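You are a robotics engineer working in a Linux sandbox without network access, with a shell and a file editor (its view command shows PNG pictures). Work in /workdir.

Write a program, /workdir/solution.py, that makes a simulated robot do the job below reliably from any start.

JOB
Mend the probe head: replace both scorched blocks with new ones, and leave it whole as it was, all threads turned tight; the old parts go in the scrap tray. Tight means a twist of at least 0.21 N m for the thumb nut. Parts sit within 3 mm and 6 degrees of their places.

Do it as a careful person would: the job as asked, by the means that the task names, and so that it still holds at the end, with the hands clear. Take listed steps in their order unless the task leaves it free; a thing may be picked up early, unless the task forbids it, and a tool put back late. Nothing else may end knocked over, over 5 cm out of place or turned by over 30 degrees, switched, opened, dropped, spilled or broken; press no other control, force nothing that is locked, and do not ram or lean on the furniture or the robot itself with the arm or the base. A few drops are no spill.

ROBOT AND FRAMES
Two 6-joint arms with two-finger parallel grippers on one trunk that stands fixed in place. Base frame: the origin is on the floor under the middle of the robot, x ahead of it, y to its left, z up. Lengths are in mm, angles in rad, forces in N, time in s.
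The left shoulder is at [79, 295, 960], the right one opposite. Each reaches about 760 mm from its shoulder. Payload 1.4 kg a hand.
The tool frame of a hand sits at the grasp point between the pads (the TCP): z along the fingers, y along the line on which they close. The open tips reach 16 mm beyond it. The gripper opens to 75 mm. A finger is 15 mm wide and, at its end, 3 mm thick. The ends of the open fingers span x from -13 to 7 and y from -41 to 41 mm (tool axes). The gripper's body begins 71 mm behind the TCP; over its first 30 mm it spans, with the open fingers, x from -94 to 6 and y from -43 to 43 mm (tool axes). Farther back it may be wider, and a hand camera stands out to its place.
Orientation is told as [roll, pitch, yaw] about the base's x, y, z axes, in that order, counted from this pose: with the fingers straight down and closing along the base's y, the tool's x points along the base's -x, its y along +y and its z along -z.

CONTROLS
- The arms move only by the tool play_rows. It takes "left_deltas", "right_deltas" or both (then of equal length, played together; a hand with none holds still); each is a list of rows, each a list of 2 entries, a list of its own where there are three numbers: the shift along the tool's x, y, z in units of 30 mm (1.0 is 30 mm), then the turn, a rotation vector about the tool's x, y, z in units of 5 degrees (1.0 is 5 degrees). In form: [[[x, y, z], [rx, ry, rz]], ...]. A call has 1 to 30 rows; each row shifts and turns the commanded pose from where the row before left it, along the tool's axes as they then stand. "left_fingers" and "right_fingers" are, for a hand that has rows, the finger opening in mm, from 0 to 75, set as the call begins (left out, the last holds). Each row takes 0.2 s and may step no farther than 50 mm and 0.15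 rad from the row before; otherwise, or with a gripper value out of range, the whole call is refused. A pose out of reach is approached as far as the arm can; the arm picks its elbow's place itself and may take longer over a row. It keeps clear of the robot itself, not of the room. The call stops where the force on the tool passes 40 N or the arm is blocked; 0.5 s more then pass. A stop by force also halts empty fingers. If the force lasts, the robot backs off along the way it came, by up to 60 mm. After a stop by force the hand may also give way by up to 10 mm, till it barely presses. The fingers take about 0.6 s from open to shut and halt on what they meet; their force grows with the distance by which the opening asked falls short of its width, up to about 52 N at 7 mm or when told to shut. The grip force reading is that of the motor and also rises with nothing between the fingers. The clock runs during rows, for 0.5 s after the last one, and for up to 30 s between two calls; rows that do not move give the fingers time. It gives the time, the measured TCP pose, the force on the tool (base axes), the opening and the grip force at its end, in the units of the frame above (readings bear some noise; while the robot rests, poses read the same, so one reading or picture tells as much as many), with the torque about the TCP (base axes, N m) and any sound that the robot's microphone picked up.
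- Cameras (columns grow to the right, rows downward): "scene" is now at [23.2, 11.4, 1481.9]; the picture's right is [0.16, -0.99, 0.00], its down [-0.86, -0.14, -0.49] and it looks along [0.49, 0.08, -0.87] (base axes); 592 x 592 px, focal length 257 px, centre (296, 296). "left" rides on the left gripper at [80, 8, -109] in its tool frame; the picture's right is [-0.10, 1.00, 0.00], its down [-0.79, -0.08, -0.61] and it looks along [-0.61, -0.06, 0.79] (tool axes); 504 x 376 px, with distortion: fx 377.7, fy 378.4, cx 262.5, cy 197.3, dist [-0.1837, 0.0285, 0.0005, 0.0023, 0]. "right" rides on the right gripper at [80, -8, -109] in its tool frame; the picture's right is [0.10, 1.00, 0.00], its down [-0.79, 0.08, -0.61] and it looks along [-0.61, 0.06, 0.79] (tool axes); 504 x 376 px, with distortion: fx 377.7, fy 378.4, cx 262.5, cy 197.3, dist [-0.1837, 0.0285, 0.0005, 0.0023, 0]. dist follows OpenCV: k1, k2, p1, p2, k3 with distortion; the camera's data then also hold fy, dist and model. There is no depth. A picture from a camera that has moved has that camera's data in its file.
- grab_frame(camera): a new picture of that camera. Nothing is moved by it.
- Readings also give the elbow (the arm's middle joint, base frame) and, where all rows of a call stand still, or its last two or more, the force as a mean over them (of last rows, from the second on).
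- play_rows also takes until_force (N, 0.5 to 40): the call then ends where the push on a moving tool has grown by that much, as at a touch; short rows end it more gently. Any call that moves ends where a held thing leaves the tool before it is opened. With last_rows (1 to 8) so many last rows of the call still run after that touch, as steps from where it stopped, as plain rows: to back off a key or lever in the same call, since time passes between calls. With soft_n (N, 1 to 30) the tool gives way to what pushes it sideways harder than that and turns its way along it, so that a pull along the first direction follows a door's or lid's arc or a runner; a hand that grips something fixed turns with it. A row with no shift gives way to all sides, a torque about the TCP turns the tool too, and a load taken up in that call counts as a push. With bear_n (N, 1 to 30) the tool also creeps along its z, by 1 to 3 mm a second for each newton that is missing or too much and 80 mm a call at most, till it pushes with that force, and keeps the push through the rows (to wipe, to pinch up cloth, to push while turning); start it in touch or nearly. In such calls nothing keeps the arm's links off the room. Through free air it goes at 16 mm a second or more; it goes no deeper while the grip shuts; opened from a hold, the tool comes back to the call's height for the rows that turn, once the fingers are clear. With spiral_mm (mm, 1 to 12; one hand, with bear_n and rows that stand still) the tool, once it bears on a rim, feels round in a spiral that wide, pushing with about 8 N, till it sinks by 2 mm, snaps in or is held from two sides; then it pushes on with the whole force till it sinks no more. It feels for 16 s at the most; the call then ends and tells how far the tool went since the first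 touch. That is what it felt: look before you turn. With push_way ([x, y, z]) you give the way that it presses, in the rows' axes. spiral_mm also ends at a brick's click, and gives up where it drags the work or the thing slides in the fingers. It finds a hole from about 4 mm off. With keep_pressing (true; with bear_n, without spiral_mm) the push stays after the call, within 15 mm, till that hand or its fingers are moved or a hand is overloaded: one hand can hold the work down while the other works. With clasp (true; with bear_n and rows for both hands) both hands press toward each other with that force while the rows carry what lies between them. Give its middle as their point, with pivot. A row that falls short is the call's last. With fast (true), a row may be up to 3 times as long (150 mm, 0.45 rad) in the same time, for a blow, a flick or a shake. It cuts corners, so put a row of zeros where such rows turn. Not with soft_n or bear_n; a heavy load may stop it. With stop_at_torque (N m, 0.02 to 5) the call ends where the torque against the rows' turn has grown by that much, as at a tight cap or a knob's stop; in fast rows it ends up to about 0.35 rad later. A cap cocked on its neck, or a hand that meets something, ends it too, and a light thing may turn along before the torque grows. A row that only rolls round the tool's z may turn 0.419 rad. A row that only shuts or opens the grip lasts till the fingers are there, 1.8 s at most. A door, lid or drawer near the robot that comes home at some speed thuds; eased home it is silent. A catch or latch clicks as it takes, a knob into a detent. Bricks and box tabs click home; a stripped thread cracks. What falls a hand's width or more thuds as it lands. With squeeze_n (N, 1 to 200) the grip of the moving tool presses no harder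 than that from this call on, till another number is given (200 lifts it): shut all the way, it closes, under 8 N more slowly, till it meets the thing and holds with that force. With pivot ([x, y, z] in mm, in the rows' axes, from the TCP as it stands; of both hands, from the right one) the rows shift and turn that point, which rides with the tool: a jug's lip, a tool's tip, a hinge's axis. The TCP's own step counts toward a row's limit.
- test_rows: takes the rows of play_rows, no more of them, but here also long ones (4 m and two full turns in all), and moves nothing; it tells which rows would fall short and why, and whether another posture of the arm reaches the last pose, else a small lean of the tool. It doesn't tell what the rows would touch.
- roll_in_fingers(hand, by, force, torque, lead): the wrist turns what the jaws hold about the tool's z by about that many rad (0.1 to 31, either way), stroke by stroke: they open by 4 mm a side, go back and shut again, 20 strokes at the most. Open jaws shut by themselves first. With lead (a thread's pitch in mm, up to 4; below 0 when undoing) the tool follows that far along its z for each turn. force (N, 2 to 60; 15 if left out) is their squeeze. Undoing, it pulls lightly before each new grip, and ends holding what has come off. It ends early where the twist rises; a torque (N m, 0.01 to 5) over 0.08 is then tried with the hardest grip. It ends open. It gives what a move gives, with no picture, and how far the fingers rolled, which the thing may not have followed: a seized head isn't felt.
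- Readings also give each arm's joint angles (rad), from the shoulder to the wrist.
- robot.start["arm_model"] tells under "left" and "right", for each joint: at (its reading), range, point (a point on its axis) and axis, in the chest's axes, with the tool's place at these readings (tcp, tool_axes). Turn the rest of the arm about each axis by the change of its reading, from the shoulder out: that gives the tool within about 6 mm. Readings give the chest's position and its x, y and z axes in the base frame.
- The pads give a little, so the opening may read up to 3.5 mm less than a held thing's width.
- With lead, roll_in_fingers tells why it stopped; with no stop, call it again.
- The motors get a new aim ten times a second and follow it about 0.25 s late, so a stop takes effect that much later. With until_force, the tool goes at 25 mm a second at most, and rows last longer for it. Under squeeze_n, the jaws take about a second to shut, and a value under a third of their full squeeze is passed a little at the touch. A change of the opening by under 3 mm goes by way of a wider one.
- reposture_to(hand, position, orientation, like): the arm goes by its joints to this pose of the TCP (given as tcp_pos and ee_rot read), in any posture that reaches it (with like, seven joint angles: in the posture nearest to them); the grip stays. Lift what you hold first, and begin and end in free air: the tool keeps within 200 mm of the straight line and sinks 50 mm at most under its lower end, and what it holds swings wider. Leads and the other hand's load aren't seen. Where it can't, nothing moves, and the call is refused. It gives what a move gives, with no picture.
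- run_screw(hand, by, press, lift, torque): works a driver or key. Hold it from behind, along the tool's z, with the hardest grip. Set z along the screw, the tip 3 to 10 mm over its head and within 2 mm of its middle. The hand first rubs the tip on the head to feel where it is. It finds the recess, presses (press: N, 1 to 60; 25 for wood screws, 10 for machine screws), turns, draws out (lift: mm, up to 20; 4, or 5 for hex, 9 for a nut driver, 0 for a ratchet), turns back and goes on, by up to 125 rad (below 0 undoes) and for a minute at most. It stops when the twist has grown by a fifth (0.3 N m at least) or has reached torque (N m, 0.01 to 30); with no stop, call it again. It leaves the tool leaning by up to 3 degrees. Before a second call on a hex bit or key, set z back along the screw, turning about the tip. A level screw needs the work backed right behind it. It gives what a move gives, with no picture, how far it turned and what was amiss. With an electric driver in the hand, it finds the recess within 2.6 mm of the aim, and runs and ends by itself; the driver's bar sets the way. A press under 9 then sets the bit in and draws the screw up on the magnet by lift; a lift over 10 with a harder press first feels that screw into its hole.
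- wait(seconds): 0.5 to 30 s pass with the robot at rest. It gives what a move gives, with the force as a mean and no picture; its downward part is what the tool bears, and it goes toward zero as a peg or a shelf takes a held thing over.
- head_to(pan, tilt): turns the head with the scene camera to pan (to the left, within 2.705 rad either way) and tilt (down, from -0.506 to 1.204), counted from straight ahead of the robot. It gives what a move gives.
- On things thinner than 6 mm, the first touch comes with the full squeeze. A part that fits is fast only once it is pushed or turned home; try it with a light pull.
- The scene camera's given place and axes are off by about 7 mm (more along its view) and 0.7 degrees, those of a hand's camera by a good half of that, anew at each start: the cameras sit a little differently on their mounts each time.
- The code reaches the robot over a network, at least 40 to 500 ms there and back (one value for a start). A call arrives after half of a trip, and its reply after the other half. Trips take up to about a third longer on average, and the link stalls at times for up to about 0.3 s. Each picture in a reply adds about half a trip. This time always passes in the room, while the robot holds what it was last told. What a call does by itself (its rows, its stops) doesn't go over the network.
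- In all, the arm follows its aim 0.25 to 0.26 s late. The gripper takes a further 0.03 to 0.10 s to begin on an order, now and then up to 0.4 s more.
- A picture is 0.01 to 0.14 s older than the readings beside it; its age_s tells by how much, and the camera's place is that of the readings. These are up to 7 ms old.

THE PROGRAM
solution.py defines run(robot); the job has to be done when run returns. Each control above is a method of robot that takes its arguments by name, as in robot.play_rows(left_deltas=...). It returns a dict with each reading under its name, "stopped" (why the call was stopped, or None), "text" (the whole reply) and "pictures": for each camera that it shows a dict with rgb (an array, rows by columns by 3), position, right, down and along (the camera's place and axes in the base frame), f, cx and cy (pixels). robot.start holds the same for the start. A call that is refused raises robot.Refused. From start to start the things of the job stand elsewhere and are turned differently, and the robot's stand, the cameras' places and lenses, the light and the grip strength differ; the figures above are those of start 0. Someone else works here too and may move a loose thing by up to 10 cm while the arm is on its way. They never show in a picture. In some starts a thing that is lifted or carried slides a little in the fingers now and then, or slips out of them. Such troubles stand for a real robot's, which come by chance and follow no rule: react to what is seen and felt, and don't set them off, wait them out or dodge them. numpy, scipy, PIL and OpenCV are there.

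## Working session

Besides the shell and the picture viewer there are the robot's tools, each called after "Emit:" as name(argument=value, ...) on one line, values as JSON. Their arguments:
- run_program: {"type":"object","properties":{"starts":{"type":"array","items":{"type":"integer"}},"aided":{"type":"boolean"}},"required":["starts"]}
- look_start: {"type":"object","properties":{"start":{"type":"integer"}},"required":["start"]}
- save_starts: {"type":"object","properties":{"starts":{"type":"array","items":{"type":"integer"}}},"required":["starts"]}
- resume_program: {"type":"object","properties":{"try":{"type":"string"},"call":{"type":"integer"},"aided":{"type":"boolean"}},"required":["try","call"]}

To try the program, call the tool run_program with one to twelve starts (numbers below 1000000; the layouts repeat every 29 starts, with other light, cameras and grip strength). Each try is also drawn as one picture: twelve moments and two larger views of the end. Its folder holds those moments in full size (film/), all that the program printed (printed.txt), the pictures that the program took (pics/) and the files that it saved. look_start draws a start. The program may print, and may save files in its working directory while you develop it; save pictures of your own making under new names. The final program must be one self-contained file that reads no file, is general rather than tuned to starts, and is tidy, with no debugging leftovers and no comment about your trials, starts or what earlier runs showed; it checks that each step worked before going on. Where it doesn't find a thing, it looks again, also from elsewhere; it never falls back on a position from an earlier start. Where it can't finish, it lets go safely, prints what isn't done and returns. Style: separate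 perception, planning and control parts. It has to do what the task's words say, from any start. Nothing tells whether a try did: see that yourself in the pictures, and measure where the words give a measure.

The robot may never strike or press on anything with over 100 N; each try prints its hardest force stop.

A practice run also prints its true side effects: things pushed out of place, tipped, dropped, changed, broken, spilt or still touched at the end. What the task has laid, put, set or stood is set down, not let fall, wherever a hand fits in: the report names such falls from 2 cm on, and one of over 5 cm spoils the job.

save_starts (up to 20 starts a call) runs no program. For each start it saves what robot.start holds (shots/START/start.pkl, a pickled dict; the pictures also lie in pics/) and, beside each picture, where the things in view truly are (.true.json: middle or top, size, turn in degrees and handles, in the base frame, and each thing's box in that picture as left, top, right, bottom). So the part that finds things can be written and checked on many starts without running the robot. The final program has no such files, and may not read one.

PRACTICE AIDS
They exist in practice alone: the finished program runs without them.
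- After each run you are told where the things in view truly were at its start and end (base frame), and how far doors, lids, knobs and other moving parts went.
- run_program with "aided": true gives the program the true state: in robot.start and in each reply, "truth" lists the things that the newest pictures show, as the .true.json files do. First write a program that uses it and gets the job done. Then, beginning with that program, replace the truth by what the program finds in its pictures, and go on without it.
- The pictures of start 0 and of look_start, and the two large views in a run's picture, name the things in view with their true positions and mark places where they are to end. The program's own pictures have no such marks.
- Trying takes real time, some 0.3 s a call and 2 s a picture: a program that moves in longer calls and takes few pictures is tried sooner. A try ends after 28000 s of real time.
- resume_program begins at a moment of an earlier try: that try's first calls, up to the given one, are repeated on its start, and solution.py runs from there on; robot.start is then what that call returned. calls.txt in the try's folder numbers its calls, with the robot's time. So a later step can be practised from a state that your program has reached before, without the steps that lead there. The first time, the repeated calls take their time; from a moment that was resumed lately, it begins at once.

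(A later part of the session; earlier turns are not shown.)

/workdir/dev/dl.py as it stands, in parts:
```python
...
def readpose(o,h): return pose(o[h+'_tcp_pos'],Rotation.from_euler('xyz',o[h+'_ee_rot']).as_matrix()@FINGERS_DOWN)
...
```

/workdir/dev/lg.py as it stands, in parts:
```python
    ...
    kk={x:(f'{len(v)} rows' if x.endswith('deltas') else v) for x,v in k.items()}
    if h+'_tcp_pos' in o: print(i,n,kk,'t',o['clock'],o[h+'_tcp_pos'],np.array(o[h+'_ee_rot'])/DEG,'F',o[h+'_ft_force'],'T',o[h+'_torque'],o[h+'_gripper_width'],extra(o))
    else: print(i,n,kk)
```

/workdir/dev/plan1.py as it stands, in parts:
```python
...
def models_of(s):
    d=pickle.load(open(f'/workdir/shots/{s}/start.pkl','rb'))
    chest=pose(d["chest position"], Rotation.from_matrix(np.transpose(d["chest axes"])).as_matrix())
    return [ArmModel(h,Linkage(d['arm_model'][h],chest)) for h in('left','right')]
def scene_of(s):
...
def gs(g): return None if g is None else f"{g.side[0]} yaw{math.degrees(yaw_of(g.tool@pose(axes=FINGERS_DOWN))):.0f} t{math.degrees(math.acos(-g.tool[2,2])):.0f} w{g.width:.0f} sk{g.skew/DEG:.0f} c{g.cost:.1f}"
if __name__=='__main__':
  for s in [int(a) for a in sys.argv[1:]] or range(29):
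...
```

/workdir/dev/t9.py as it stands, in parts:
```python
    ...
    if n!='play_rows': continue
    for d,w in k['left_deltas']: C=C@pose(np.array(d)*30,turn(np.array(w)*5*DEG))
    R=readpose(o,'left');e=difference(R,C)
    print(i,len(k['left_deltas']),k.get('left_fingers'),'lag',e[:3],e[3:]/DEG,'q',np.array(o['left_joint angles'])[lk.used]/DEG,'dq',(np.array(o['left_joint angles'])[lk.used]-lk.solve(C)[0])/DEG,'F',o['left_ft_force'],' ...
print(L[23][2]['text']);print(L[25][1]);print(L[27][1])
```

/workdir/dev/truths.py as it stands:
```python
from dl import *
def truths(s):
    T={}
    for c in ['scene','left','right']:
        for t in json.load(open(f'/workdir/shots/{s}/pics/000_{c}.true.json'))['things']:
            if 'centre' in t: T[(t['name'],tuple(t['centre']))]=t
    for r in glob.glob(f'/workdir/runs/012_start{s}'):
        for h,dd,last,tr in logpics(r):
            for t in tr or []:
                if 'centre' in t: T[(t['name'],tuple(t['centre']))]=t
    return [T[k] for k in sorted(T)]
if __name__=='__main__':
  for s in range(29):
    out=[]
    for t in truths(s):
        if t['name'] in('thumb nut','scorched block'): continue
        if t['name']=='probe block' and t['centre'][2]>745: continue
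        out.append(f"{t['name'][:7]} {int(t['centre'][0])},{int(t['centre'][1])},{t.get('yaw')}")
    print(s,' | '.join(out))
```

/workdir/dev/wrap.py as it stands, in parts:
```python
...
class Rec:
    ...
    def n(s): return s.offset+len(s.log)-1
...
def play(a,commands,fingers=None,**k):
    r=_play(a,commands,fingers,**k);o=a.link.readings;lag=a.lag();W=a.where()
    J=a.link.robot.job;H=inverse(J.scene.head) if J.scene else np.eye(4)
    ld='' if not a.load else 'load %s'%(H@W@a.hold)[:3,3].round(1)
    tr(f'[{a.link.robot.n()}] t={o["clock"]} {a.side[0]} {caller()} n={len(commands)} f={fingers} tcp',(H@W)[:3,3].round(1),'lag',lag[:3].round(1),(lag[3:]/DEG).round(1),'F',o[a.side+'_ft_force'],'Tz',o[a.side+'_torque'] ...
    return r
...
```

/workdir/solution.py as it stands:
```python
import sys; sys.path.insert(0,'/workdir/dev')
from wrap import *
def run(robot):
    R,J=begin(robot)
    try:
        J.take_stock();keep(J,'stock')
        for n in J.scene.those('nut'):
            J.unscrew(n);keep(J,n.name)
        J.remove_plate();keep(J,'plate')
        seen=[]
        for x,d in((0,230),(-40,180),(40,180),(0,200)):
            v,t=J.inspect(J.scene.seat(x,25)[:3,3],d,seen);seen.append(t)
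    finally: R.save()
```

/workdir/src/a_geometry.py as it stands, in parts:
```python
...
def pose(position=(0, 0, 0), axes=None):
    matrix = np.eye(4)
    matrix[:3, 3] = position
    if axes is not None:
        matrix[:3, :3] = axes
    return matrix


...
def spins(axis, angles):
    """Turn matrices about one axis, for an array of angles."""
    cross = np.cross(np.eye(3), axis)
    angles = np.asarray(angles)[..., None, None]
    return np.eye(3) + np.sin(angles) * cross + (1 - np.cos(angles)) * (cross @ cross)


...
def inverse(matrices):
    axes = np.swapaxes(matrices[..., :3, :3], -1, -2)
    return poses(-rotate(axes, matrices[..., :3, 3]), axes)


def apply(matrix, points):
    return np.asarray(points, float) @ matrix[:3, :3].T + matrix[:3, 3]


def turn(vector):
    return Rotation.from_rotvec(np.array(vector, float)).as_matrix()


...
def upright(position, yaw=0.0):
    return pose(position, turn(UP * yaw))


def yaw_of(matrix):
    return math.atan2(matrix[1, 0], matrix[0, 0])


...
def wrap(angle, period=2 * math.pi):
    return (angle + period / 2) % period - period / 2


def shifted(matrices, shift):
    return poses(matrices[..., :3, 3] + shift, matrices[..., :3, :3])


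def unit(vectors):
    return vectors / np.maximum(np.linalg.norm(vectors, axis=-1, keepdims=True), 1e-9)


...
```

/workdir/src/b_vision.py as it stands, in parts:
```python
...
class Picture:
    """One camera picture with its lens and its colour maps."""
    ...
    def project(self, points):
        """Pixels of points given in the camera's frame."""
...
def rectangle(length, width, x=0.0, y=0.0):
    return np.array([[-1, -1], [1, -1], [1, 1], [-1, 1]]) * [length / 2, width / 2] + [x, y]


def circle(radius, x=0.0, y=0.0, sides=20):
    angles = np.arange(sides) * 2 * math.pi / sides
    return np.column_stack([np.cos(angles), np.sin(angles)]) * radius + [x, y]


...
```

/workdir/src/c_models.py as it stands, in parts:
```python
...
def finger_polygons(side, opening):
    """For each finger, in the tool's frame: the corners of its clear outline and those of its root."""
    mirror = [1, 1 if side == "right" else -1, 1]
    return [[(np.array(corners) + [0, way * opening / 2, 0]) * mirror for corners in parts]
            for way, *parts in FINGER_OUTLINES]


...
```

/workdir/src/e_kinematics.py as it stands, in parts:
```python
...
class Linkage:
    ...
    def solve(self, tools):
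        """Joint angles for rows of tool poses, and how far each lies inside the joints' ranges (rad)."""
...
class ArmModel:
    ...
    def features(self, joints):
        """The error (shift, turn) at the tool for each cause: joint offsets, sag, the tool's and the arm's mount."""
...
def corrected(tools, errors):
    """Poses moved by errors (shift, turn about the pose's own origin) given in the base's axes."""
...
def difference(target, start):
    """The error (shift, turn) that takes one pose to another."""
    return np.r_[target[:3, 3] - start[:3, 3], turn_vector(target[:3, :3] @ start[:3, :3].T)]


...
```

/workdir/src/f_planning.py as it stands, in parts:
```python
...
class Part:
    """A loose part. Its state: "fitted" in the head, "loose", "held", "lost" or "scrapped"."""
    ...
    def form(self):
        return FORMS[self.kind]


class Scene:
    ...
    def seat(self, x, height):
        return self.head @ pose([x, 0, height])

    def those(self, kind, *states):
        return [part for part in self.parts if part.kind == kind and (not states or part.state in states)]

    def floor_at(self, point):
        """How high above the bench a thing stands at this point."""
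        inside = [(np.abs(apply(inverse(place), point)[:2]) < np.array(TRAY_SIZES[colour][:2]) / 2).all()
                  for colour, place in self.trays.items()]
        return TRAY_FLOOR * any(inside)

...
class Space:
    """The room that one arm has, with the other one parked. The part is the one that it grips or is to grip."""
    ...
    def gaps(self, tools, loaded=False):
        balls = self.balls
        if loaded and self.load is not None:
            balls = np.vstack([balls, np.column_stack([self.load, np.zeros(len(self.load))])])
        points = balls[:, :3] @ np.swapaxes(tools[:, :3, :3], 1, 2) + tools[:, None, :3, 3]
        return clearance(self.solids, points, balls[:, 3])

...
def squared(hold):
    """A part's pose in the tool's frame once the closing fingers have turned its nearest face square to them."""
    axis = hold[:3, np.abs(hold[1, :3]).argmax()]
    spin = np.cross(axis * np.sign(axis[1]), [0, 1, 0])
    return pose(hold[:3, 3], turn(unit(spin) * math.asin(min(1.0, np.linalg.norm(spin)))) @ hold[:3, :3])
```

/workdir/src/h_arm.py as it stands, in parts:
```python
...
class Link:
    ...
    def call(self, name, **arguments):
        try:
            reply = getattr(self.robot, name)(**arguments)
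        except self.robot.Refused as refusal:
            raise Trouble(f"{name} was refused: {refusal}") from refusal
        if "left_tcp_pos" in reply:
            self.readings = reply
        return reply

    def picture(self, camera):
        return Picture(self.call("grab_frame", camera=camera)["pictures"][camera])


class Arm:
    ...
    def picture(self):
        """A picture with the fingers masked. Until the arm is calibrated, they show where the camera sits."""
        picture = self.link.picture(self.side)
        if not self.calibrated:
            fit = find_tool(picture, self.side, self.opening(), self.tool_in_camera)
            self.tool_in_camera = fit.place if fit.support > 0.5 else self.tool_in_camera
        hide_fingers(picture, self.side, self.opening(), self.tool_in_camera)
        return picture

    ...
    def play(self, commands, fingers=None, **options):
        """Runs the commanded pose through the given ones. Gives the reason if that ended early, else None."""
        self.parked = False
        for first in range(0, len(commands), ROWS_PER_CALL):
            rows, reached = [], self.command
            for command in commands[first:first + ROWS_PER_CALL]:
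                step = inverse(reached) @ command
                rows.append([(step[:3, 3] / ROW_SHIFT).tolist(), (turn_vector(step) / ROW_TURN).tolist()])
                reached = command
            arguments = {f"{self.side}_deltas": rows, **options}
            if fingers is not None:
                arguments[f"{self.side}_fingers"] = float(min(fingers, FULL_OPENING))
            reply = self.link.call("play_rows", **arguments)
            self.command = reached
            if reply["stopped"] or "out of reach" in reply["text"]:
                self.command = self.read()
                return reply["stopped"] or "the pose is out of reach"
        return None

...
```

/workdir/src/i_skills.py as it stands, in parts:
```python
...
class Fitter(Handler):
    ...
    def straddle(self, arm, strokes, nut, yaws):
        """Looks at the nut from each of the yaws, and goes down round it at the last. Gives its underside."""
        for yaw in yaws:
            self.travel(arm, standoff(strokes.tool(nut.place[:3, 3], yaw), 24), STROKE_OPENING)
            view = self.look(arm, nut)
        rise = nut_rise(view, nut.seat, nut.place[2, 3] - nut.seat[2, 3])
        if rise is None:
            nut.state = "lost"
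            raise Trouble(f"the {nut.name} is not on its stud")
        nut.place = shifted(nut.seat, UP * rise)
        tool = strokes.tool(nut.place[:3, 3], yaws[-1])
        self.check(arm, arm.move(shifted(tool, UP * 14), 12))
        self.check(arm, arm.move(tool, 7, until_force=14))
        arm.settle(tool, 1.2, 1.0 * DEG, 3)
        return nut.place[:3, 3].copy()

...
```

```bash
cd /workdir/dev; cat > mock.py <<'E'
"""crude offline stand-in for the robot: kinematics, painter's renderer, toy contact. For logic errors only."""
from plan1 import *
RGB=dict(orange=(190,112,38),brass=(150,112,32),beige=(135,130,100),grey=(90,90,90),blue=(30,72,130),bench=(48,74,93),green=(30,82,43),red=(120,30,28),dark=(30,29,28),white=(150,150,145))
def prism_faces(outline,lo,hi,col):
    o=np.asarray(outline,float);n=len(o);F=[(np.column_stack([o,[hi]*n]),col),(np.column_stack([o,[lo]*n])[::-1],col)]
    for a,b in zip(o,np.roll(o,-1,0)): F.append((np.array([[*a,lo],[*b,lo],[*b,hi],[*a,hi]]),col))
    return F
def flat(o,z,col): return [(np.column_stack([o,[z]*len(o)]),col)]
def faces(kind):
    if kind=='nut': return [prism_faces(circle(14.8,sides=12),0,17,'brass'),flat(circle(4.3),17.01,'dark')]
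    if kind=='plate': return [prism_faces(rectangle(224,52),0,8,'orange')]+[flat(rectangle(25.6,13.6,x),8.01,'dark') for x in SOCKET_X]+[flat(circle(4.4,x),8.01,'dark') for x in STUD_X]
    c='blue' if kind=='new' else 'dark'
    return [prism_faces(rectangle(22,14),0,7.5,c),prism_faces(rectangle(30,24),7.5,23.5,c)]+[prism_faces(rectangle(1.5,1.5,x,y),23.5,38,'brass') for x in(-9,-3,3,9) for y in(-3.5,3.5)]
class Refused(Exception): pass
class Mock:
    Refused=Refused
    def __init__(s,start,seed=0,events=None):
        s.d=pickle.load(open(f'/workdir/shots/{start}/start.pkl','rb'));s.S=scene_of(start);s.rng=np.random.default_rng(seed)
        if 'green' not in s.S.trays:
            a,b=[p.place[:3,3] for p in s.S.those('new','loose')];s.S.trays['green']=upright([*((a+b)/2)[:2],720],math.atan2(*(a-b)[1::-1])+math.pi/2)
        s.M={m.side:m for m in models_of(start)};s.t=0;s.events=events;s.pan=(0,1.0);s.ncalls=0;s.npics=0
        for m in s.M.values(): m.weights=s.rng.normal(size=len(m.weights))*0.8;m.weights[-6:]*=.3
        s.cmd={h:readpose(s.d,h) for h in s.M};s.cur=dict(s.cmd);s.w={h:75. for h in s.M};s.held={h:None for h in s.M};s.T={h:0. for h in s.M}
        s.cam={h:inverse(s.cmd[h])@Picture(s.d['pictures'][h]).given_pose for h in s.M}
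        s.camerr={h:pose(s.rng.normal(size=3)*[2,2,4]) for h in s.M}
        for p in s.S.parts: p.thread=p.kind=='nut';p.over=12.
        s.start={**s.d,**s.reply()};s.start['pictures']=s.d['pictures']
    def true(s,h,read=None):
        read=s.cur[h] if read is None else read
        return corrected(read,s.M[h].features(s.M[h].linkage.solve(read)[0])@s.M[h].weights)
    def reply(s,stop=None,text=''):
        o=dict(stopped=stop,text=text,clock=round(s.t,1),pictures={})
        for h in s.M:
            T=s.cur[h];q=s.M[h].linkage.solve(T)[0]
            o.update({h+'_tcp_pos':T[:3,3].round(1).tolist(),h+'_ee_rot':Rotation.from_matrix(T[:3,:3]@FINGERS_DOWN).as_euler('xyz').tolist(),h+'_joint angles':np.insert(q,2,0).tolist(),h+'_gripper_width':round(s.w[h],1),h+'_ft_force':(difference(T,s.cmd[h])[:3]*2.3).round(1).tolist(),h+'_torque':[0,0,s.T[h]],h+'_grasp_force':52.*bool(s.held[h])})
        return o
    def head_to(s,pan,tilt): s.pan=(pan,tilt);s.t+=1;return s.reply()
    def wait(s,seconds): s.t+=seconds;return s.reply()
    def floor(s,p):
        L=apply(inverse(s.S.head),p.place[:3,3])
        if abs(L[0])<118 and abs(L[1])<50:
            if p.kind=='plate': return 720+(33 if np.hypot(*L[:2])<1.5 else 51)
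            if p.kind=='nut': return 720+(49.4 if np.hypot(abs(L[0])-94,L[1])<1.5 else 51)
            return 720+(8 if np.hypot(np.abs(L[0]-np.array(SOCKET_X)).min(),L[1])<1.5 else 15)
        return 720+s.S.floor_at(p.place[:3,3])
    def drop(s,h):
        p=s.held[h][0];s.held[h]=None
        if not p.thread:
            z=s.floor(p)
            if p.place[2,3]-z>3: print('MOCK fall',p.name,round(p.place[2,3]-z,1))
            p.place=upright([*p.place[:2,3],z],yaw_of(p.place))
    def play_rows(s,**k):
        h='left' if 'left_deltas' in k else 'right';rows=k[h+'_deltas'];f=k.get(h+'_fingers');s.ncalls+=1
        if not 1<=len(rows)<=30: raise Refused('rows')
        m=3 if k.get('fast') else 1
        for a,b in rows:
            if np.linalg.norm(a)*30>50*m or np.linalg.norm(b)*5*DEG>.15*m: raise Refused(f'step {np.linalg.norm(a)*30:.0f} {np.linalg.norm(b)*5*DEG:.2f}')
        if s.events: s.events(s,h)
        s.t+=.7;s.T[h]=0
        if f is not None:
            if s.held[h] and f>s.w[h]+1: s.drop(h)
            if not s.held[h]:
                T=s.true(h);old=s.w[h];s.w[h]=f
                for p in s.S.parts:
                    L=inverse(T)@p.place;c=apply(L,p.form.middle);wd=28.5 if p.kind=='nut' else p.form.size[np.abs(L[1,:3]).argmax()]
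                    if np.abs(c-PAD)[[0,2]].max()<11 and abs(c[1])<(old-wd)/2+2 and f<wd<old+1:
                        if p.state=='fitted' and abs(c[1])>3: print('MOCK off-centre grip',p.name,c)
                        L[1,3]-=c[1];s.held[h]=[p,squared(L)];s.w[h]=wd-1;break
        for a,b in rows:
            s.t+=.2;c=s.cmd[h]@pose(np.array(a)*30,turn(np.array(b)*5*DEG))
            if s.M[h].linkage.solve(c)[1]<-.01: s.cmd[h]=s.cur[h];return s.reply(None,'out of reach')
            s.cmd[h]=c;s.cur[h]=c;T=s.true(h)
            if s.held[h]:
                p,L=s.held[h];P=T@L
                if p.thread:
                    d=wrap(yaw_of(P)-yaw_of(p.place));z=p.place[2,3];stud=p.place[:2,3]
                    if d>0 and p.over>0: p.over-=d/DEG
                    else: z+=d*PITCH/2/math.pi
                    if z<761: p.over=max(p.over,0)+(761-z)/PITCH*360;z=761
                    p.place=upright([*stud,z],yaw_of(P));s.T[h]=max(0,p.over)*.035*(d<0)
                    if np.linalg.norm(P[:2,3]-stud)>4: print('MOCK nut strain',P[:2,3]-stud)
                    s.cur[h]=shifted(c,UP*(z-P[2,3])*.7)
                    if z>769.3: p.thread=False
                    if s.T[h]>k.get('stop_at_torque',9): s.cmd[h]=s.cur[h];return s.reply('the torque grew by the amount asked')
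                else:
                    old=p.place;p.place=P;z=s.floor(p)
                    if old[2,3]<z-1: z=old[2,3] if P[2,3]<old[2,3] else -1;z=min(z,s.floor(Part('',p.kind,old)))
                    if P[2,3]<z:
                        s.cur[h]=shifted(c,UP*(z-P[2,3])*.7);p.place=shifted(P,UP*(z-P[2,3]))
                        if p.kind=='nut' and abs(z-769.4)<.01 and wrap(yaw_of(P)-yaw_of(old))<-.05: p.thread=True;p.over=0;p.place=upright([*min((n.seat[:2,3] for n in s.S.those('nut')),key=lambda q:np.linalg.norm(q-P[:2,3])),769.2],yaw_of(P))
            S=s.S;keep=S.parts;S.parts=[q for q in keep if not(s.held[h] and q is s.held[h][0])]
            g=Space(s.M[h],S,s.w[h],s.held[h] and s.held[h][0]).gaps(T[None])[0];S.parts=keep
            if g<-2.5: print('MOCK touch',h,round(g,1),apply(inverse(S.head),T[:3,3]))
        return s.reply()
    def grab_frame(s,camera):
        s.t+=.2;s.npics+=1;d=dict(s.d['pictures'][camera]);S=s.S
        if camera=='scene':
            A=spins(UP,s.pan[0])@spins([0,1,0],s.pan[1])@np.array([[0,0,1],[-1,0,0],[0,-1,0.]]);given=pose(d['position'],A);C=shifted(given,[4,-3,5])
        else: given=s.cur[camera]@s.cam[camera];C=s.true(camera)@s.cam[camera]@s.camerr[camera]
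        d.update(position=given[:3,3],right=given[:3,0],down=given[:3,1],along=given[:3,2])
        pic=Picture(d);Ci=inverse(C);k=2;im=np.full((pic.height*k,pic.width*k,3),(110,108,100),np.uint8)
        def paint(group,P):
            for pts,col in group:
                W=apply(P,pts);n=unit(np.cross(W[1]-W[0],W[2]-W[1]))
                if n@(C[:3,3]-W[0])<=0: continue
                Q=apply(Ci,np.concatenate([np.linspace(a,b,int(np.linalg.norm(b-a)/15)+2) for a,b in zip(W,np.roll(W,-1,0))]))
                cv2.fillPoly(im,[((pic.project(Q)*k+(k-1)/2)*16).astype(np.int32)],tuple(float(c*(.62+.38*n[2]+.1*n[0])) for c in RGB[col]),cv2.LINE_8,4)
        for x in range(-900,470,137):
            for y in range(-200,400,150): paint(flat(rectangle(137,150,x+68.5,y+75),0,'bench'),S.head)
        lo,hi=np.r_[0,LEAFLET_FRONT],np.r_[0,LEAFLET_TOP];hf=np.array([210,0,0]);paint([(np.array([lo-hf,lo+hf,hi+hf,hi-hf]),'white')],S.leaflet)
        for c,P in S.trays.items():
            l,w,hh=TRAY_SIZES[c];paint(prism_faces(rectangle(l,w),0,hh,c),P)
        for g in(prism_faces(rectangle(280,24),0,3,'grey'),prism_faces(rectangle(236,115,0,-7.5),0,5.7,'grey'),prism_faces(rectangle(236,100),6,15,'beige'),*[flat(rectangle(22.8,14.8,x),15.01,'grey') for x in SOCKET_X],*[prism_faces(circle(8,x),15,33,'grey')+prism_faces(circle(4,x),33,51,'grey') for x in STUD_X]): paint(g,S.head)
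        for p in sorted(S.parts,key=lambda p:(round(p.place[2,3]/6),-np.linalg.norm(p.place[:3,3]-C[:3,3]))):
            for i,g in enumerate(faces(p.kind)):
                if not(i==0 and p.kind in('old','new') and abs(p.place[2,3]-728)<1): paint(g,p.place)
        if camera=='scene': paint(prism_faces(rectangle(300,800),870,893,'grey'),np.eye(4))
        else:
            for c,r in finger_polygons(camera,s.w[camera]):
                ring_=np.vstack([c,r,c[:1]]);Q=apply(Ci@s.true(camera),np.concatenate([np.linspace(a,b,6) for a,b in zip(ring_,ring_[1:])]))
                cv2.fillPoly(im,[((pic.project(Q)*k+(k-1)/2)*16).astype(np.int32)],RGB['dark'],cv2.LINE_8,4)
        im=cv2.resize(im,None,fx=1/k,fy=1/k,interpolation=cv2.INTER_AREA)
        d['rgb']=np.clip(im+s.rng.normal(size=im.shape)*1.5,0,255).astype(np.uint8)
        return dict(stopped=None,text='taken',pictures={camera:d})
    def report(s):
        H=inverse(s.S.head);print('END t',round(s.t),'calls',s.ncalls,'pics',s.npics)
        for p in s.S.parts: print('  ',p.name,p.kind,(H@p.place)[:3,3].round(1),round(yaw_of(H@p.place)/DEG),p.thread and round(p.over*.035,2))
if __name__=='__main__':
    import os,importlib.util
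    os.makedirs('/workdir/v/m',exist_ok=True);os.chdir('/workdir/v/m')
    sp=importlib.util.spec_from_file_location('sol','/workdir/solution.py');m=importlib.util.module_from_spec(sp);sp.loader.exec_module(m)
    for st in sys.argv[1:]:
        R=Mock(int(st));t0=time.time()
        try: m.run(R)
        finally: R.report();print('cpu',time.time()-t0)
E
python mock.py 0 2>&1 | tail -30; cut -c1-200 ../v/m/trace.txt | head -40
```

```text
   spare new [208.6  20.5   4. ] 174 False
cpu 6.745462417602539
Traceback (most recent call last):
  File "/workdir/dev/mock.py", line 134, in <module>
    try: m.run(R)
         ~~~~~^^^
  File "/workdir/solution.py", line 8, in run
    J.unscrew(n);keep(J,n.name)
    ~~~~~~~~~^^^
  File "/workdir/src/i_skills.py", line 409, in unscrew
    arm, strokes = self.ready_strokes(nut)
                   ~~~~~~~~~~~~~~~~~~^^^^^
  File "/workdir/src/i_skills.py", line 367, in ready_strokes
    self.calibrate(arm)
    ~~~~~~~~~~~~~~^^^^^
  File "/workdir/src/i_skills.py", line 140, in calibrate
    self.travel(arm, seen[-1], FULL_OPENING)
    ~~~~~~~~~~~^^^^^^^^^^^^^^^^^^^^^^^^^^^^^
  File "/workdir/src/i_skills.py", line 33, in travel
    self.park(other)
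    ~~~~~~~~~^^^^^^^
  File "/workdir/src/i_skills.py", line 27, in park
    self.go(arm, park_pose(arm.model))
    ~~~~~~~^^^^^^^^^^^^^^^^^^^^^^^^^^^
  File "/workdir/src/i_skills.py", line 37, in go
    space = Space(arm.model, self.scene, max(arm.opening(), fingers or 0), arm.load, arm.hold)
  File "/workdir/src/f_planning.py", line 135, in __init__
    self.load = None if hold is None else apply(hold, part.form.corners)
                                                      ^^^^^^^^^
AttributeError: 'NoneType' object has no attribute 'form'
[1] t=2.5 l follow<draw_in<survey<take_stock n=9 f=None tcp [205.7 336.2 990. ] lag [ 0. -0.  0.] [ 0. -0.  0.] F [0.0, 0.0, 0.0] Tz 0 w 75.0  
[2] t=5.8 r follow<draw_in<survey<take_stock n=13 f=None tcp [ 205.6 -336.4  990. ] lag [-0.  0.  0.] [ 0. -0. -0.] F [0.0, 0.0, 0.0] Tz 0 w 75.0  
CHECKPOINT stock call 4
[5] t=11.9 l follow<go<travel<calibrate<ready_strokes<unscrew n=21 f=75.0 tcp [ -0.   18.6 187.1] lag [-0. -0. -0.] [-0.  0. -0.] F [0.0, 0.0, 0.0] Tz 0 w 75.0  
[6] LOOK l calibrate<ready_strokes<unscrew fixed=True [-14.2   2.8   0.7] [-0.46  0.62  0.78]
[7] t=15.0 l follow<go<travel<calibrate<ready_strokes<unscrew n=11 f=75.0 tcp [-23.    6.1 126.3] lag [ 0.  0. -0.] [-0.  0. -0.] F [0.0, 0.0, 0.0] Tz 0 w 75.0  
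[8] LOOK l calibrate<ready_strokes<unscrew fixed=True [ 3.2 -0.3  0.2] [-0.16 -0.49  0.13]
[9] t=18.9 l follow<go<travel<straddle<unscrew n=15 f=41.0 tcp [-94.   -0.9  88. ] lag [-0. -0. -0.] [ 0. -0. -0.] F [0.0, 0.0, 0.0] Tz 0 w 41.0  
[10] LOOK l straddle<unscrew fixed=True [0.9 2.9 1.1] [ 0.08  0.45 -0.03]
[11] t=22.4 l follow<go<travel<straddle<unscrew n=13 f=41.0 tcp [-95.  -0.  88.] lag [ 0.  0. -0.] [-0.  0.  0.] F [0.0, 0.0, 0.0] Tz 0 w 41.0  
[12] LOOK l straddle<unscrew fixed=True [ 0.1 -0.1 -0. ] [-0.01  0.07  0.01]
[13] t=25.9 l follow<go<travel<straddle<unscrew n=13 f=41.0 tcp [-93.9   1.   88. ] lag [-0.  0. -0.] [ 0. -0. -0.] F [0.0, 0.0, 0.0] Tz 0 w 41.0  
[14] LOOK l straddle<unscrew fixed=True [-0.5 -0.  -0.1] [ 0.09  0.3  -0.07]
[15] t=27.0 l move<straddle<unscrew n=1 f=None tcp [-94.   1.  78.] lag [-0. -0.  0.] [-0.  0. -0.] F [0.0, 0.0, 0.0] Tz 0 w 41.0  
[16] t=28.3 l move<straddle<unscrew n=3 f=None tcp [-94.   1.  64.] lag [-0.  0. -0.] [ 0.  0. -0.] F [0.0, 0.0, 0.0] Tz 0 w 41.0  
[17] t=30.8 l follow<swing<unscrew n=9 f=20.0 tcp [-94.   -1.   64.6] lag [-0. -0.  0.] [ 0.  0. -0.] F [0.0, 0.0, -0.1] Tz 0.0 w 27.5  
[18] t=33.3 l follow<swing<unscrew n=9 f=41.0 tcp [-94.    1.   64.6] lag [-0.  0. -0.] [-0.  0. -0.] F [0.0, 0.0, 0.0] Tz 0 w 41.0  
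[19] t=35.8 l follow<swing<unscrew n=9 f=20.0 tcp [-94.   -1.   65.3] lag [-0.  -0.  -0.1] [-0.  0.  0.] F [0.0, 0.0, 0.0] Tz 0.0 w 27.5  
[20] t=38.3 l follow<swing<unscrew n=9 f=41.0 tcp [-94.    1.   65.2] lag [-0.  0.  0.] [-0.  0. -0.] F [0.0, 0.0, 0.0] Tz 0 w 41.0  
[21] t=40.8 l follow<swing<unscrew n=9 f=20.0 tcp [-94.   -1.   65.9] lag [-0. -0. -0.] [ 0. -0.  0.] F [0.0, 0.0, 0.0] Tz 0.0 w 27.5  
[22] t=43.3 l follow<swing<unscrew n=9 f=41.0 tcp [-94.    1.   65.9] lag [-0.  0. -0.] [-0.  0. -0.] F [0.0, 0.0, 0.0] Tz 0 w 41.0  
[23] t=45.8 l follow<swing<unscrew n=9 f=20.0 tcp [-94.   -1.   66.5] lag [-0. -0.  0.] [ 0. -0. -0.] F [0.0, 0.0, 0.0] Tz 0.0 w 27.5  
[24] t=48.3 l follow<swing<unscrew n=9 f=41.0 tcp [-94.    1.   66.5] lag [ 0.  0. -0.] [-0.  0. -0.] F [0.0, 0.0, 0.0] Tz 0 w 41.0  
[25] t=50.8 l follow<swing<unscrew n=9 f=20.0 tcp [-94.   -1.   67.2] lag [-0.  -0.  -0.1] [-0.  0. -0.] F [0.0, 0.0, 0.0] Tz 0.0 w 27.5  
[26] t=53.3 l follow<swing<unscrew n=9 f=41.0 tcp [-94.    1.   67.1] lag [0. 0. 0.] [-0.  0. -0.] F [0.0, 0.0, 0.0] Tz 0 w 41.0  
[27] t=55.8 l follow<swing<unscrew n=9 f=20.0 tcp [-94.   -1.   67.8] lag [-0. -0. -0.] [-0.  0. -0.] F [0.0, 0.0, 0.0] Tz 0.0 w 27.5  
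[28] t=58.3 l follow<swing<unscrew n=9 f=41.0 tcp [-94.    1.   67.8] lag [ 0.  0. -0.] [-0.  0. -0.] F [0.0, 0.0, 0.0] Tz 0 w 41.0  
[29] t=60.8 l follow<swing<unscrew n=9 f=20.0 tcp [-94.   -1.   68.4] lag [ 0. -0. -0.] [ 0. -0. -0.] F [0.0, 0.0, 0.0] Tz 0.0 w 27.5  
[30] t=63.3 l follow<swing<unscrew n=9 f=41.0 tcp [-94.    1.   68.4] lag [ 0.  0. -0.] [ 0.  0. -0.] F [0.0, 0.0, 0.0] Tz 0 w 41.0  
[31] t=65.8 l follow<swing<unscrew n=9 f=20.0 tcp [-94.  -1.  69.] lag [ 0. -0.  0.] [ 0. -0. -0.] F [0.0, 0.0, 0.0] Tz 0.0 w 27.5  
[32] t=68.3 l follow<swing<unscrew n=9 f=41.0 tcp [-94.   1.  69.] lag [ 0. -0.  0.] [ 0.  0. -0.] F [0.0, 0.0, 0.0] Tz 0 w 41.0  
[33] t=70.8 l follow<swing<unscrew n=9 f=20.0 tcp [-94.   -1.   69.7] lag [ 0. -0. -0.] [ 0.  0. -0.] F [0.0, 0.0, 0.0] Tz 0.0 w 27.5  
[34] t=73.3 l follow<swing<unscrew n=9 f=41.0 tcp [-94.    1.   69.6] lag [ 0. -0.  0.] [-0.  0. -0.] F [0.0, 0.0, 0.0] Tz 0 w 41.0  
[35] t=75.8 l follow<swing<unscrew n=9 f=20.0 tcp [-94.   -1.   70.3] lag [ 0. -0. -0.] [ 0.  0. -0.] F [0.0, 0.0, 0.0] Tz 0.0 w 27.5  
[36] t=78.3 l follow<swing<unscrew n=9 f=41.0 tcp [-94.    1.   70.3] lag [ 0. -0. -0.] [-0.  0.  0.] F [0.0, 0.0, 0.0] Tz 0 w 41.0  
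[37] t=80.8 l follow<swing<unscrew n=9 f=20.0 tcp [-94.   -1.   70.9] lag [ 0. -0.  0.] [ 0.  0. -0.] F [0.0, 0.0, 0.0] Tz 0.0 w 27.5  
[38] t=81.9 l nudge<comes_up<unscrew n=2 f=None tcp [-94.   -1.   72.5] lag [ 0.  -0.   3.8] [ 0.  0. -0.] F [0.0, 0.0, -8.7] Tz 0.0 w 27.5  
[39] t=82.8 l nudge<comes_up<unscrew n=1 f=None tcp [-94.   -1.   70.9] lag [ 0. -0.  0.] [ 0.  0. -0.] F [0.0, 0.0, 0.0] Tz 0.0 w 27.5  
[40] t=85.3 l follow<swing<unscrew n=9 f=41.0 tcp [-94.    1.   70.9] lag [ 0. -0.  0.] [-0.  0. -0.] F [0.0, 0.0, 0.0] Tz 0 w 41.0  
[41] t=87.8 l follow<swing<unscrew n=9 f=20.0 tcp [-94.   -1.   71.6] lag [ 0.  -0.  -0.1] [ 0. -0. -0.] F [0.0, 0.0, 0.0] Tz 0.0 w 27.5  
```

```bash
cd /workdir/dev; sed -i 's/self.load = None if hold is None else apply(hold, part.form.corners)/self.load = None if part is None or hold is None else apply(hold, part.form.corners)/' ../src/f_planning.py; python mock.py 0 2>&1 | tail -30; cut -c1-200 ../v/m/trace.txt | grep -v swing | tail -52
```

```text
END t 334 calls 153 pics 19
   nutA nut [-194.9  -47.9    0. ] -120 False
   nutB nut [  89.4 -119.6    0. ] -30 False
   plate plate [ -60.3 -120.     0. ] 0 False
   b0 old [-57.   0.   8.] 0 False
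   b1 new [-19.   0.   8.] 0 False
   b2 old [19.  0.  8.] 0 False
   b3 new [57.  0.  8.] 0 False
   spare new [240.4 -53.7   4. ] 102 False
   spare new [208.6  20.5   4. ] 174 False
cpu 12.985936880111694
[71] t=138.8 r move<straddle<unscrew n=2 f=None tcp [89.6 -1.  64.8] lag [ 0. -0. -0.] [ 0.  0. -0.] F [0.0, 0.0, 0.0] Tz 0 w 41.0  
[105] t=222.4 r nudge<comes_up<unscrew n=2 f=None tcp [97.1 -3.3 73.5] lag [-0. -0.  4.] [ 0. -0.  0.] F [0.0, 0.0, -9.0] Tz 0.0 w 27.5  
[106] t=223.3 r nudge<comes_up<unscrew n=1 f=None tcp [97.1 -3.3 71.9] lag [-0.  -0.   0.1] [ 0. -0.  0.] F [0.0, 0.0, -0.2] Tz 0.0 w 27.5  
[109] t=229.4 r nudge<comes_up<unscrew n=2 f=None tcp [97.1 -3.3 73.9] lag [-0. -0.  4.] [ 0. -0. -0.] F [0.0, 0.0, -9.0] Tz 0.0 w 27.5  
[110] t=230.3 r nudge<comes_up<unscrew n=1 f=None tcp [97.1 -3.3 72.3] lag [-0.  -0.   0.1] [ 0. -0. -0.] F [0.0, 0.0, -0.2] Tz 0.0 w 27.5  
[113] t=236.4 r nudge<comes_up<unscrew n=2 f=None tcp [97.1 -3.3 74.4] lag [-0.  -0.   3.9] [ 0. -0. -0.] F [0.0, 0.0, -9.0] Tz 0.0 w 27.5  
[114] t=237.3 r nudge<comes_up<unscrew n=1 f=None tcp [97.1 -3.3 72.7] lag [-0.  -0.   0.1] [ 0. -0. -0.] F [0.0, 0.0, -0.2] Tz 0.0 w 27.5  
[117] t=243.4 r nudge<comes_up<unscrew n=2 f=None tcp [97.1 -3.3 74.8] lag [-0.  -0.   3.9] [ 0.  0. -0.] F [0.0, 0.0, -9.0] Tz 0.0 w 27.5  
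[118] t=244.3 r nudge<comes_up<unscrew n=1 f=None tcp [97.1 -3.3 73.1] lag [-0.  -0.   0.1] [ 0.  0. -0.] F [0.0, 0.0, -0.2] Tz 0.0 w 27.5  
[121] t=250.4 r nudge<comes_up<unscrew n=2 f=None tcp [97.1 -3.3 75.2] lag [-0.  -0.   3.9] [ 0.  0. -0.] F [0.0, 0.0, -9.0] Tz 0.0 w 27.5  
[122] t=251.3 r nudge<comes_up<unscrew n=1 f=None tcp [97.1 -3.3 73.5] lag [-0.  -0.   0.1] [ 0.  0. -0.] F [0.0, 0.0, -0.2] Tz 0.0 w 27.5  
[125] t=257.4 r nudge<comes_up<unscrew n=2 f=None tcp [97.1 -3.3 75.6] lag [-0.  -0.   3.9] [ 0.  0. -0.] F [0.0, 0.0, -9.0] Tz 0.0 w 27.5  
[126] t=258.3 r nudge<comes_up<unscrew n=1 f=None tcp [97.1 -3.3 74. ] lag [-0. -0.  0.] [ 0.  0. -0.] F [0.0, 0.0, -0.2] Tz 0.0 w 27.5  
[129] t=264.4 r nudge<comes_up<unscrew n=2 f=None tcp [97.1 -3.3 75.7] lag [-0.  -0.   3.9] [ 0.  0. -0.] F [0.0, 0.0, -9.0] Tz 0.0 w 27.5  
[130] t=265.3 r nudge<comes_up<unscrew n=1 f=None tcp [97.1 -3.3 74. ] lag [-0.  -0.   0.1] [ 0.  0. -0.] F [0.0, 0.0, -0.2] Tz 0.0 w 27.5  
[133] t=271.4 r nudge<comes_up<unscrew n=2 f=None tcp [97.1 -3.3 75.7] lag [-0.  -0.   3.9] [ 0.  0. -0.] F [0.0, 0.0, -9.0] Tz 0.0 w 27.5  
[134] t=272.3 r nudge<comes_up<unscrew n=1 f=None tcp [97.1 -3.3 74. ] lag [-0.  -0.   0.1] [ 0.  0. -0.] F [0.0, 0.0, -0.2] Tz 0.0 w 27.5  
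[137] t=278.4 r nudge<comes_up<unscrew n=2 f=None tcp [97.1 -3.3 75.7] lag [-0.  -0.   3.9] [ 0.  0. -0.] F [0.0, 0.0, -9.0] Tz 0.0 w 27.5  
[138] t=279.3 r nudge<comes_up<unscrew n=1 f=None tcp [97.1 -3.3 74. ] lag [-0.  -0.   0.1] [ 0.  0. -0.] F [0.0, 0.0, -0.2] Tz 0.0 w 27.5  
[141] t=285.4 r nudge<comes_up<unscrew n=2 f=None tcp [97.1 -3.3 75.7] lag [-0.  -0.   3.9] [ 0.  0. -0.] F [0.0, 0.0, -9.0] Tz 0.0 w 27.5  
[142] t=286.3 r nudge<comes_up<unscrew n=1 f=None tcp [97.1 -3.3 74. ] lag [-0.  -0.   0.1] [ 0.  0. -0.] F [0.0, 0.0, -0.2] Tz 0.0 w 27.5  
[145] t=292.4 r nudge<comes_up<unscrew n=2 f=None tcp [97.1 -3.3 79.6] lag [-0. -0. -0.] [ 0.  0. -0.] F [0.0, 0.0, 0.0] Tz 0 w 27.5  
[146] t=293.5 r nudge<comes_up<unscrew n=2 f=None tcp [97.1 -3.4 86.6] lag [-0. -0. -0.] [ 0.  0. -0.] F [0.0, 0.0, 0.0] Tz 0 w 27.5  
[147] t=296.2 r follow<go<travel<put_down<set_aside<unscrew n=10 f=None tcp [  93.9 -122.3   42.3] lag [ 0. -0. -0.] [ 0. -0. -0.] F [0.0, 0.0, 0.0] Tz 0 w 27.5 load [  90. -120.   18.] 
[148] LOOK r put_down<set_aside<unscrew fixed=True [ 0.2 -0.2  1.4] [ 0.07 -0.14 -0.04]
[149] t=297.5 r move<put_down<set_aside<unscrew n=2 f=None tcp [  94.  -122.3   29.4] lag [-0.  0. -0.] [ 0. -0. -0.] F [0.0, 0.0, 0.0] Tz 0 w 27.5 load [  90. -120.    5.] 
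[150] t=298.6 r nudge<put_down<set_aside<unscrew n=2 f=None tcp [  94.  -122.3   23.9] lag [-0.   0.  -2.2] [ 0. -0. -0.] F [0.0, 0.0, 5.0] Tz 0 w 27.5 load [  90.  -120.    -0.4] 
[151] t=299.5 r set_fingers<let_go<put_down<set_aside<unscrew n=1 f=36.5 tcp [  94.  -122.3   21.7] lag [-0.  0.  0.] [ 0. -0. -0.] F [0.0, 0.0, 0.0] Tz 0 w 36.5  
[152] t=300.8 r nudge<let_go<put_down<set_aside<unscrew n=3 f=None tcp [  94.  -122.3   47.8] lag [-0.  0.  0.] [ 0. -0. -0.] F [0.0, 0.0, 0.0] Tz 0 w 36.5  
CHECKPOINT right nut call 152
[153] t=302.9 r follow<go<travel<pick<remove_plate n=7 f=64.0 tcp [ 1.  -0.  87.8] lag [ 0. -0.  0.] [ 0. -0. -0.] F [0.0, 0.0, 0.0] Tz 0 w 64.0  
[154] LOOK r pick<remove_plate fixed=True [-0.4 -0.   0.1] [ 0.12 -0.05 -0.06]
[155] t=304.2 r move<take<pick<remove_plate n=2 f=64.0 tcp [ 1.   0.  59.9] lag [-0. -0.  0.] [ 0. -0. -0.] F [0.0, 0.0, 0.0] Tz 0 w 64.0  
[156] t=305.3 r nudge<take<pick<remove_plate n=2 f=None tcp [ 1.   0.  51.5] lag [-0. -0. -0.] [ 0. -0. -0.] F [0.0, 0.0, 0.0] Tz 0 w 64.0  
[157] t=306.2 r set_fingers<take<pick<remove_plate n=1 f=0 tcp [ 1.   0.  51.5] lag [-0. -0. -0.] [ 0. -0. -0.] F [0.0, 0.0, 0.0] Tz 0 w 51.0  
[158] t=307.7 r nudge<lift<take<pick<remove_plate n=4 f=None tcp [ 1.   0.  75.5] lag [-0. -0. -0.] [ 0. -0. -0.] F [0.0, 0.0, 0.0] Tz 0 w 51.0 load [ 0.1  0.  57.2] 
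[159] t=311.0 r follow<go<travel<put_down<set_aside<remove_plate n=13 f=None tcp [ -59.  -120.    36.3] lag [0. 0. 0.] [-0. -0. -0.] F [0.0, 0.0, 0.0] Tz 0 w 51.0 load [ -60. -120.   18.] 
[160] LOOK r put_down<set_aside<remove_plate fixed=True [0.2 0.3 0.3] [-0.01 -0.04  0.05]
[161] t=312.3 r move<put_down<set_aside<remove_plate n=2 f=None tcp [ -59.1 -120.1   23.5] lag [0. 0. 0.] [ 0. -0. -0.] F [0.0, 0.0, 0.0] Tz 0 w 51.0 load [ -60. -120.    5.] 
[162] t=313.4 r nudge<put_down<set_aside<remove_plate n=2 f=None tcp [ -59.1 -120.1   18. ] lag [ 0.  0. -2.] [ 0. -0. -0.] F [0.0, 0.0, 4.7] Tz 0 w 51.0 load [ -60.  -120.    -0.5] 
[163] t=314.3 r set_fingers<let_go<put_down<set_aside<remove_plate n=1 f=60.0 tcp [ -59.1 -120.1   16. ] lag [0. 0. 0.] [ 0. -0. -0.] F [0.0, 0.0, 0.0] Tz 0 w 60.0  
[164] t=315.6 r nudge<let_go<put_down<set_aside<remove_plate n=3 f=None tcp [ -59.  -120.    42.1] lag [0. 0. 0.] [ 0. -0. -0.] F [0.0, 0.0, 0.0] Tz 0 w 60.0  
CHECKPOINT plate call 164
[165] t=317.3 r follow<go<travel<inspect n=5 f=75.0 tcp [  3.1   0.9 124.1] lag [-0. -0.  0.] [ 0. -0. -0.] F [0.0, 0.0, 0.0] Tz 0 w 75.0  
[166] LOOK r inspect fixed=True [-0.   0.1 -0.3] [ 0.04  0.04 -0.01]
[167] t=322.8 r follow<go<park<travel<inspect n=23 f=None tcp [  89.1 -440.   270. ] lag [-0.  0.  0.] [-0. -0. -0.] F [0.0, 0.0, 0.0] Tz 0 w 75.0  
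[168] t=326.1 l follow<go<travel<inspect n=13 f=75.0 tcp [-41.2   0.3  76.6] lag [0. 0. 0.] [-0.  0.  0.] F [0.0, 0.0, 0.0] Tz 0 w 75.0  
[169] LOOK l inspect fixed=True [0.4 0.  0.3] [-0.03 -0.01  0.02]
[170] t=331.6 l follow<go<travel<inspect n=23 f=75.0 tcp [35.3  8.2 75.8] lag [ 0.  0. -0.] [ 0.  0. -0.] F [0.0, 0.0, 0.0] Tz 0 w 75.0  
[171] LOOK l inspect fixed=True [0.4 0.7 0.3] [ 0.07  0.01 -0.03]
[172] t=334.3 l follow<go<travel<inspect n=9 f=75.0 tcp [-5.1 -8.9 94.5] lag [-0.  0.  0.] [ 0. -0. -0.] F [0.0, 0.0, 0.0] Tz 0 w 75.0  
[173] LOOK l inspect fixed=True [ 0.  -0.   0.6] [ 0.04 -0.04 -0.04]
```

```bash
cd /workdir; python - <<'E'
p='src/i_skills.py';s=open(p).read()
s=s.replace("        nut.place = shifted(nut.seat, UP * rise)\n","        nut.place = shifted(nut.seat, UP * rise * (not nut.secure))\n")
open(p,'w').write(s)
E
```

```text
(no output)
```

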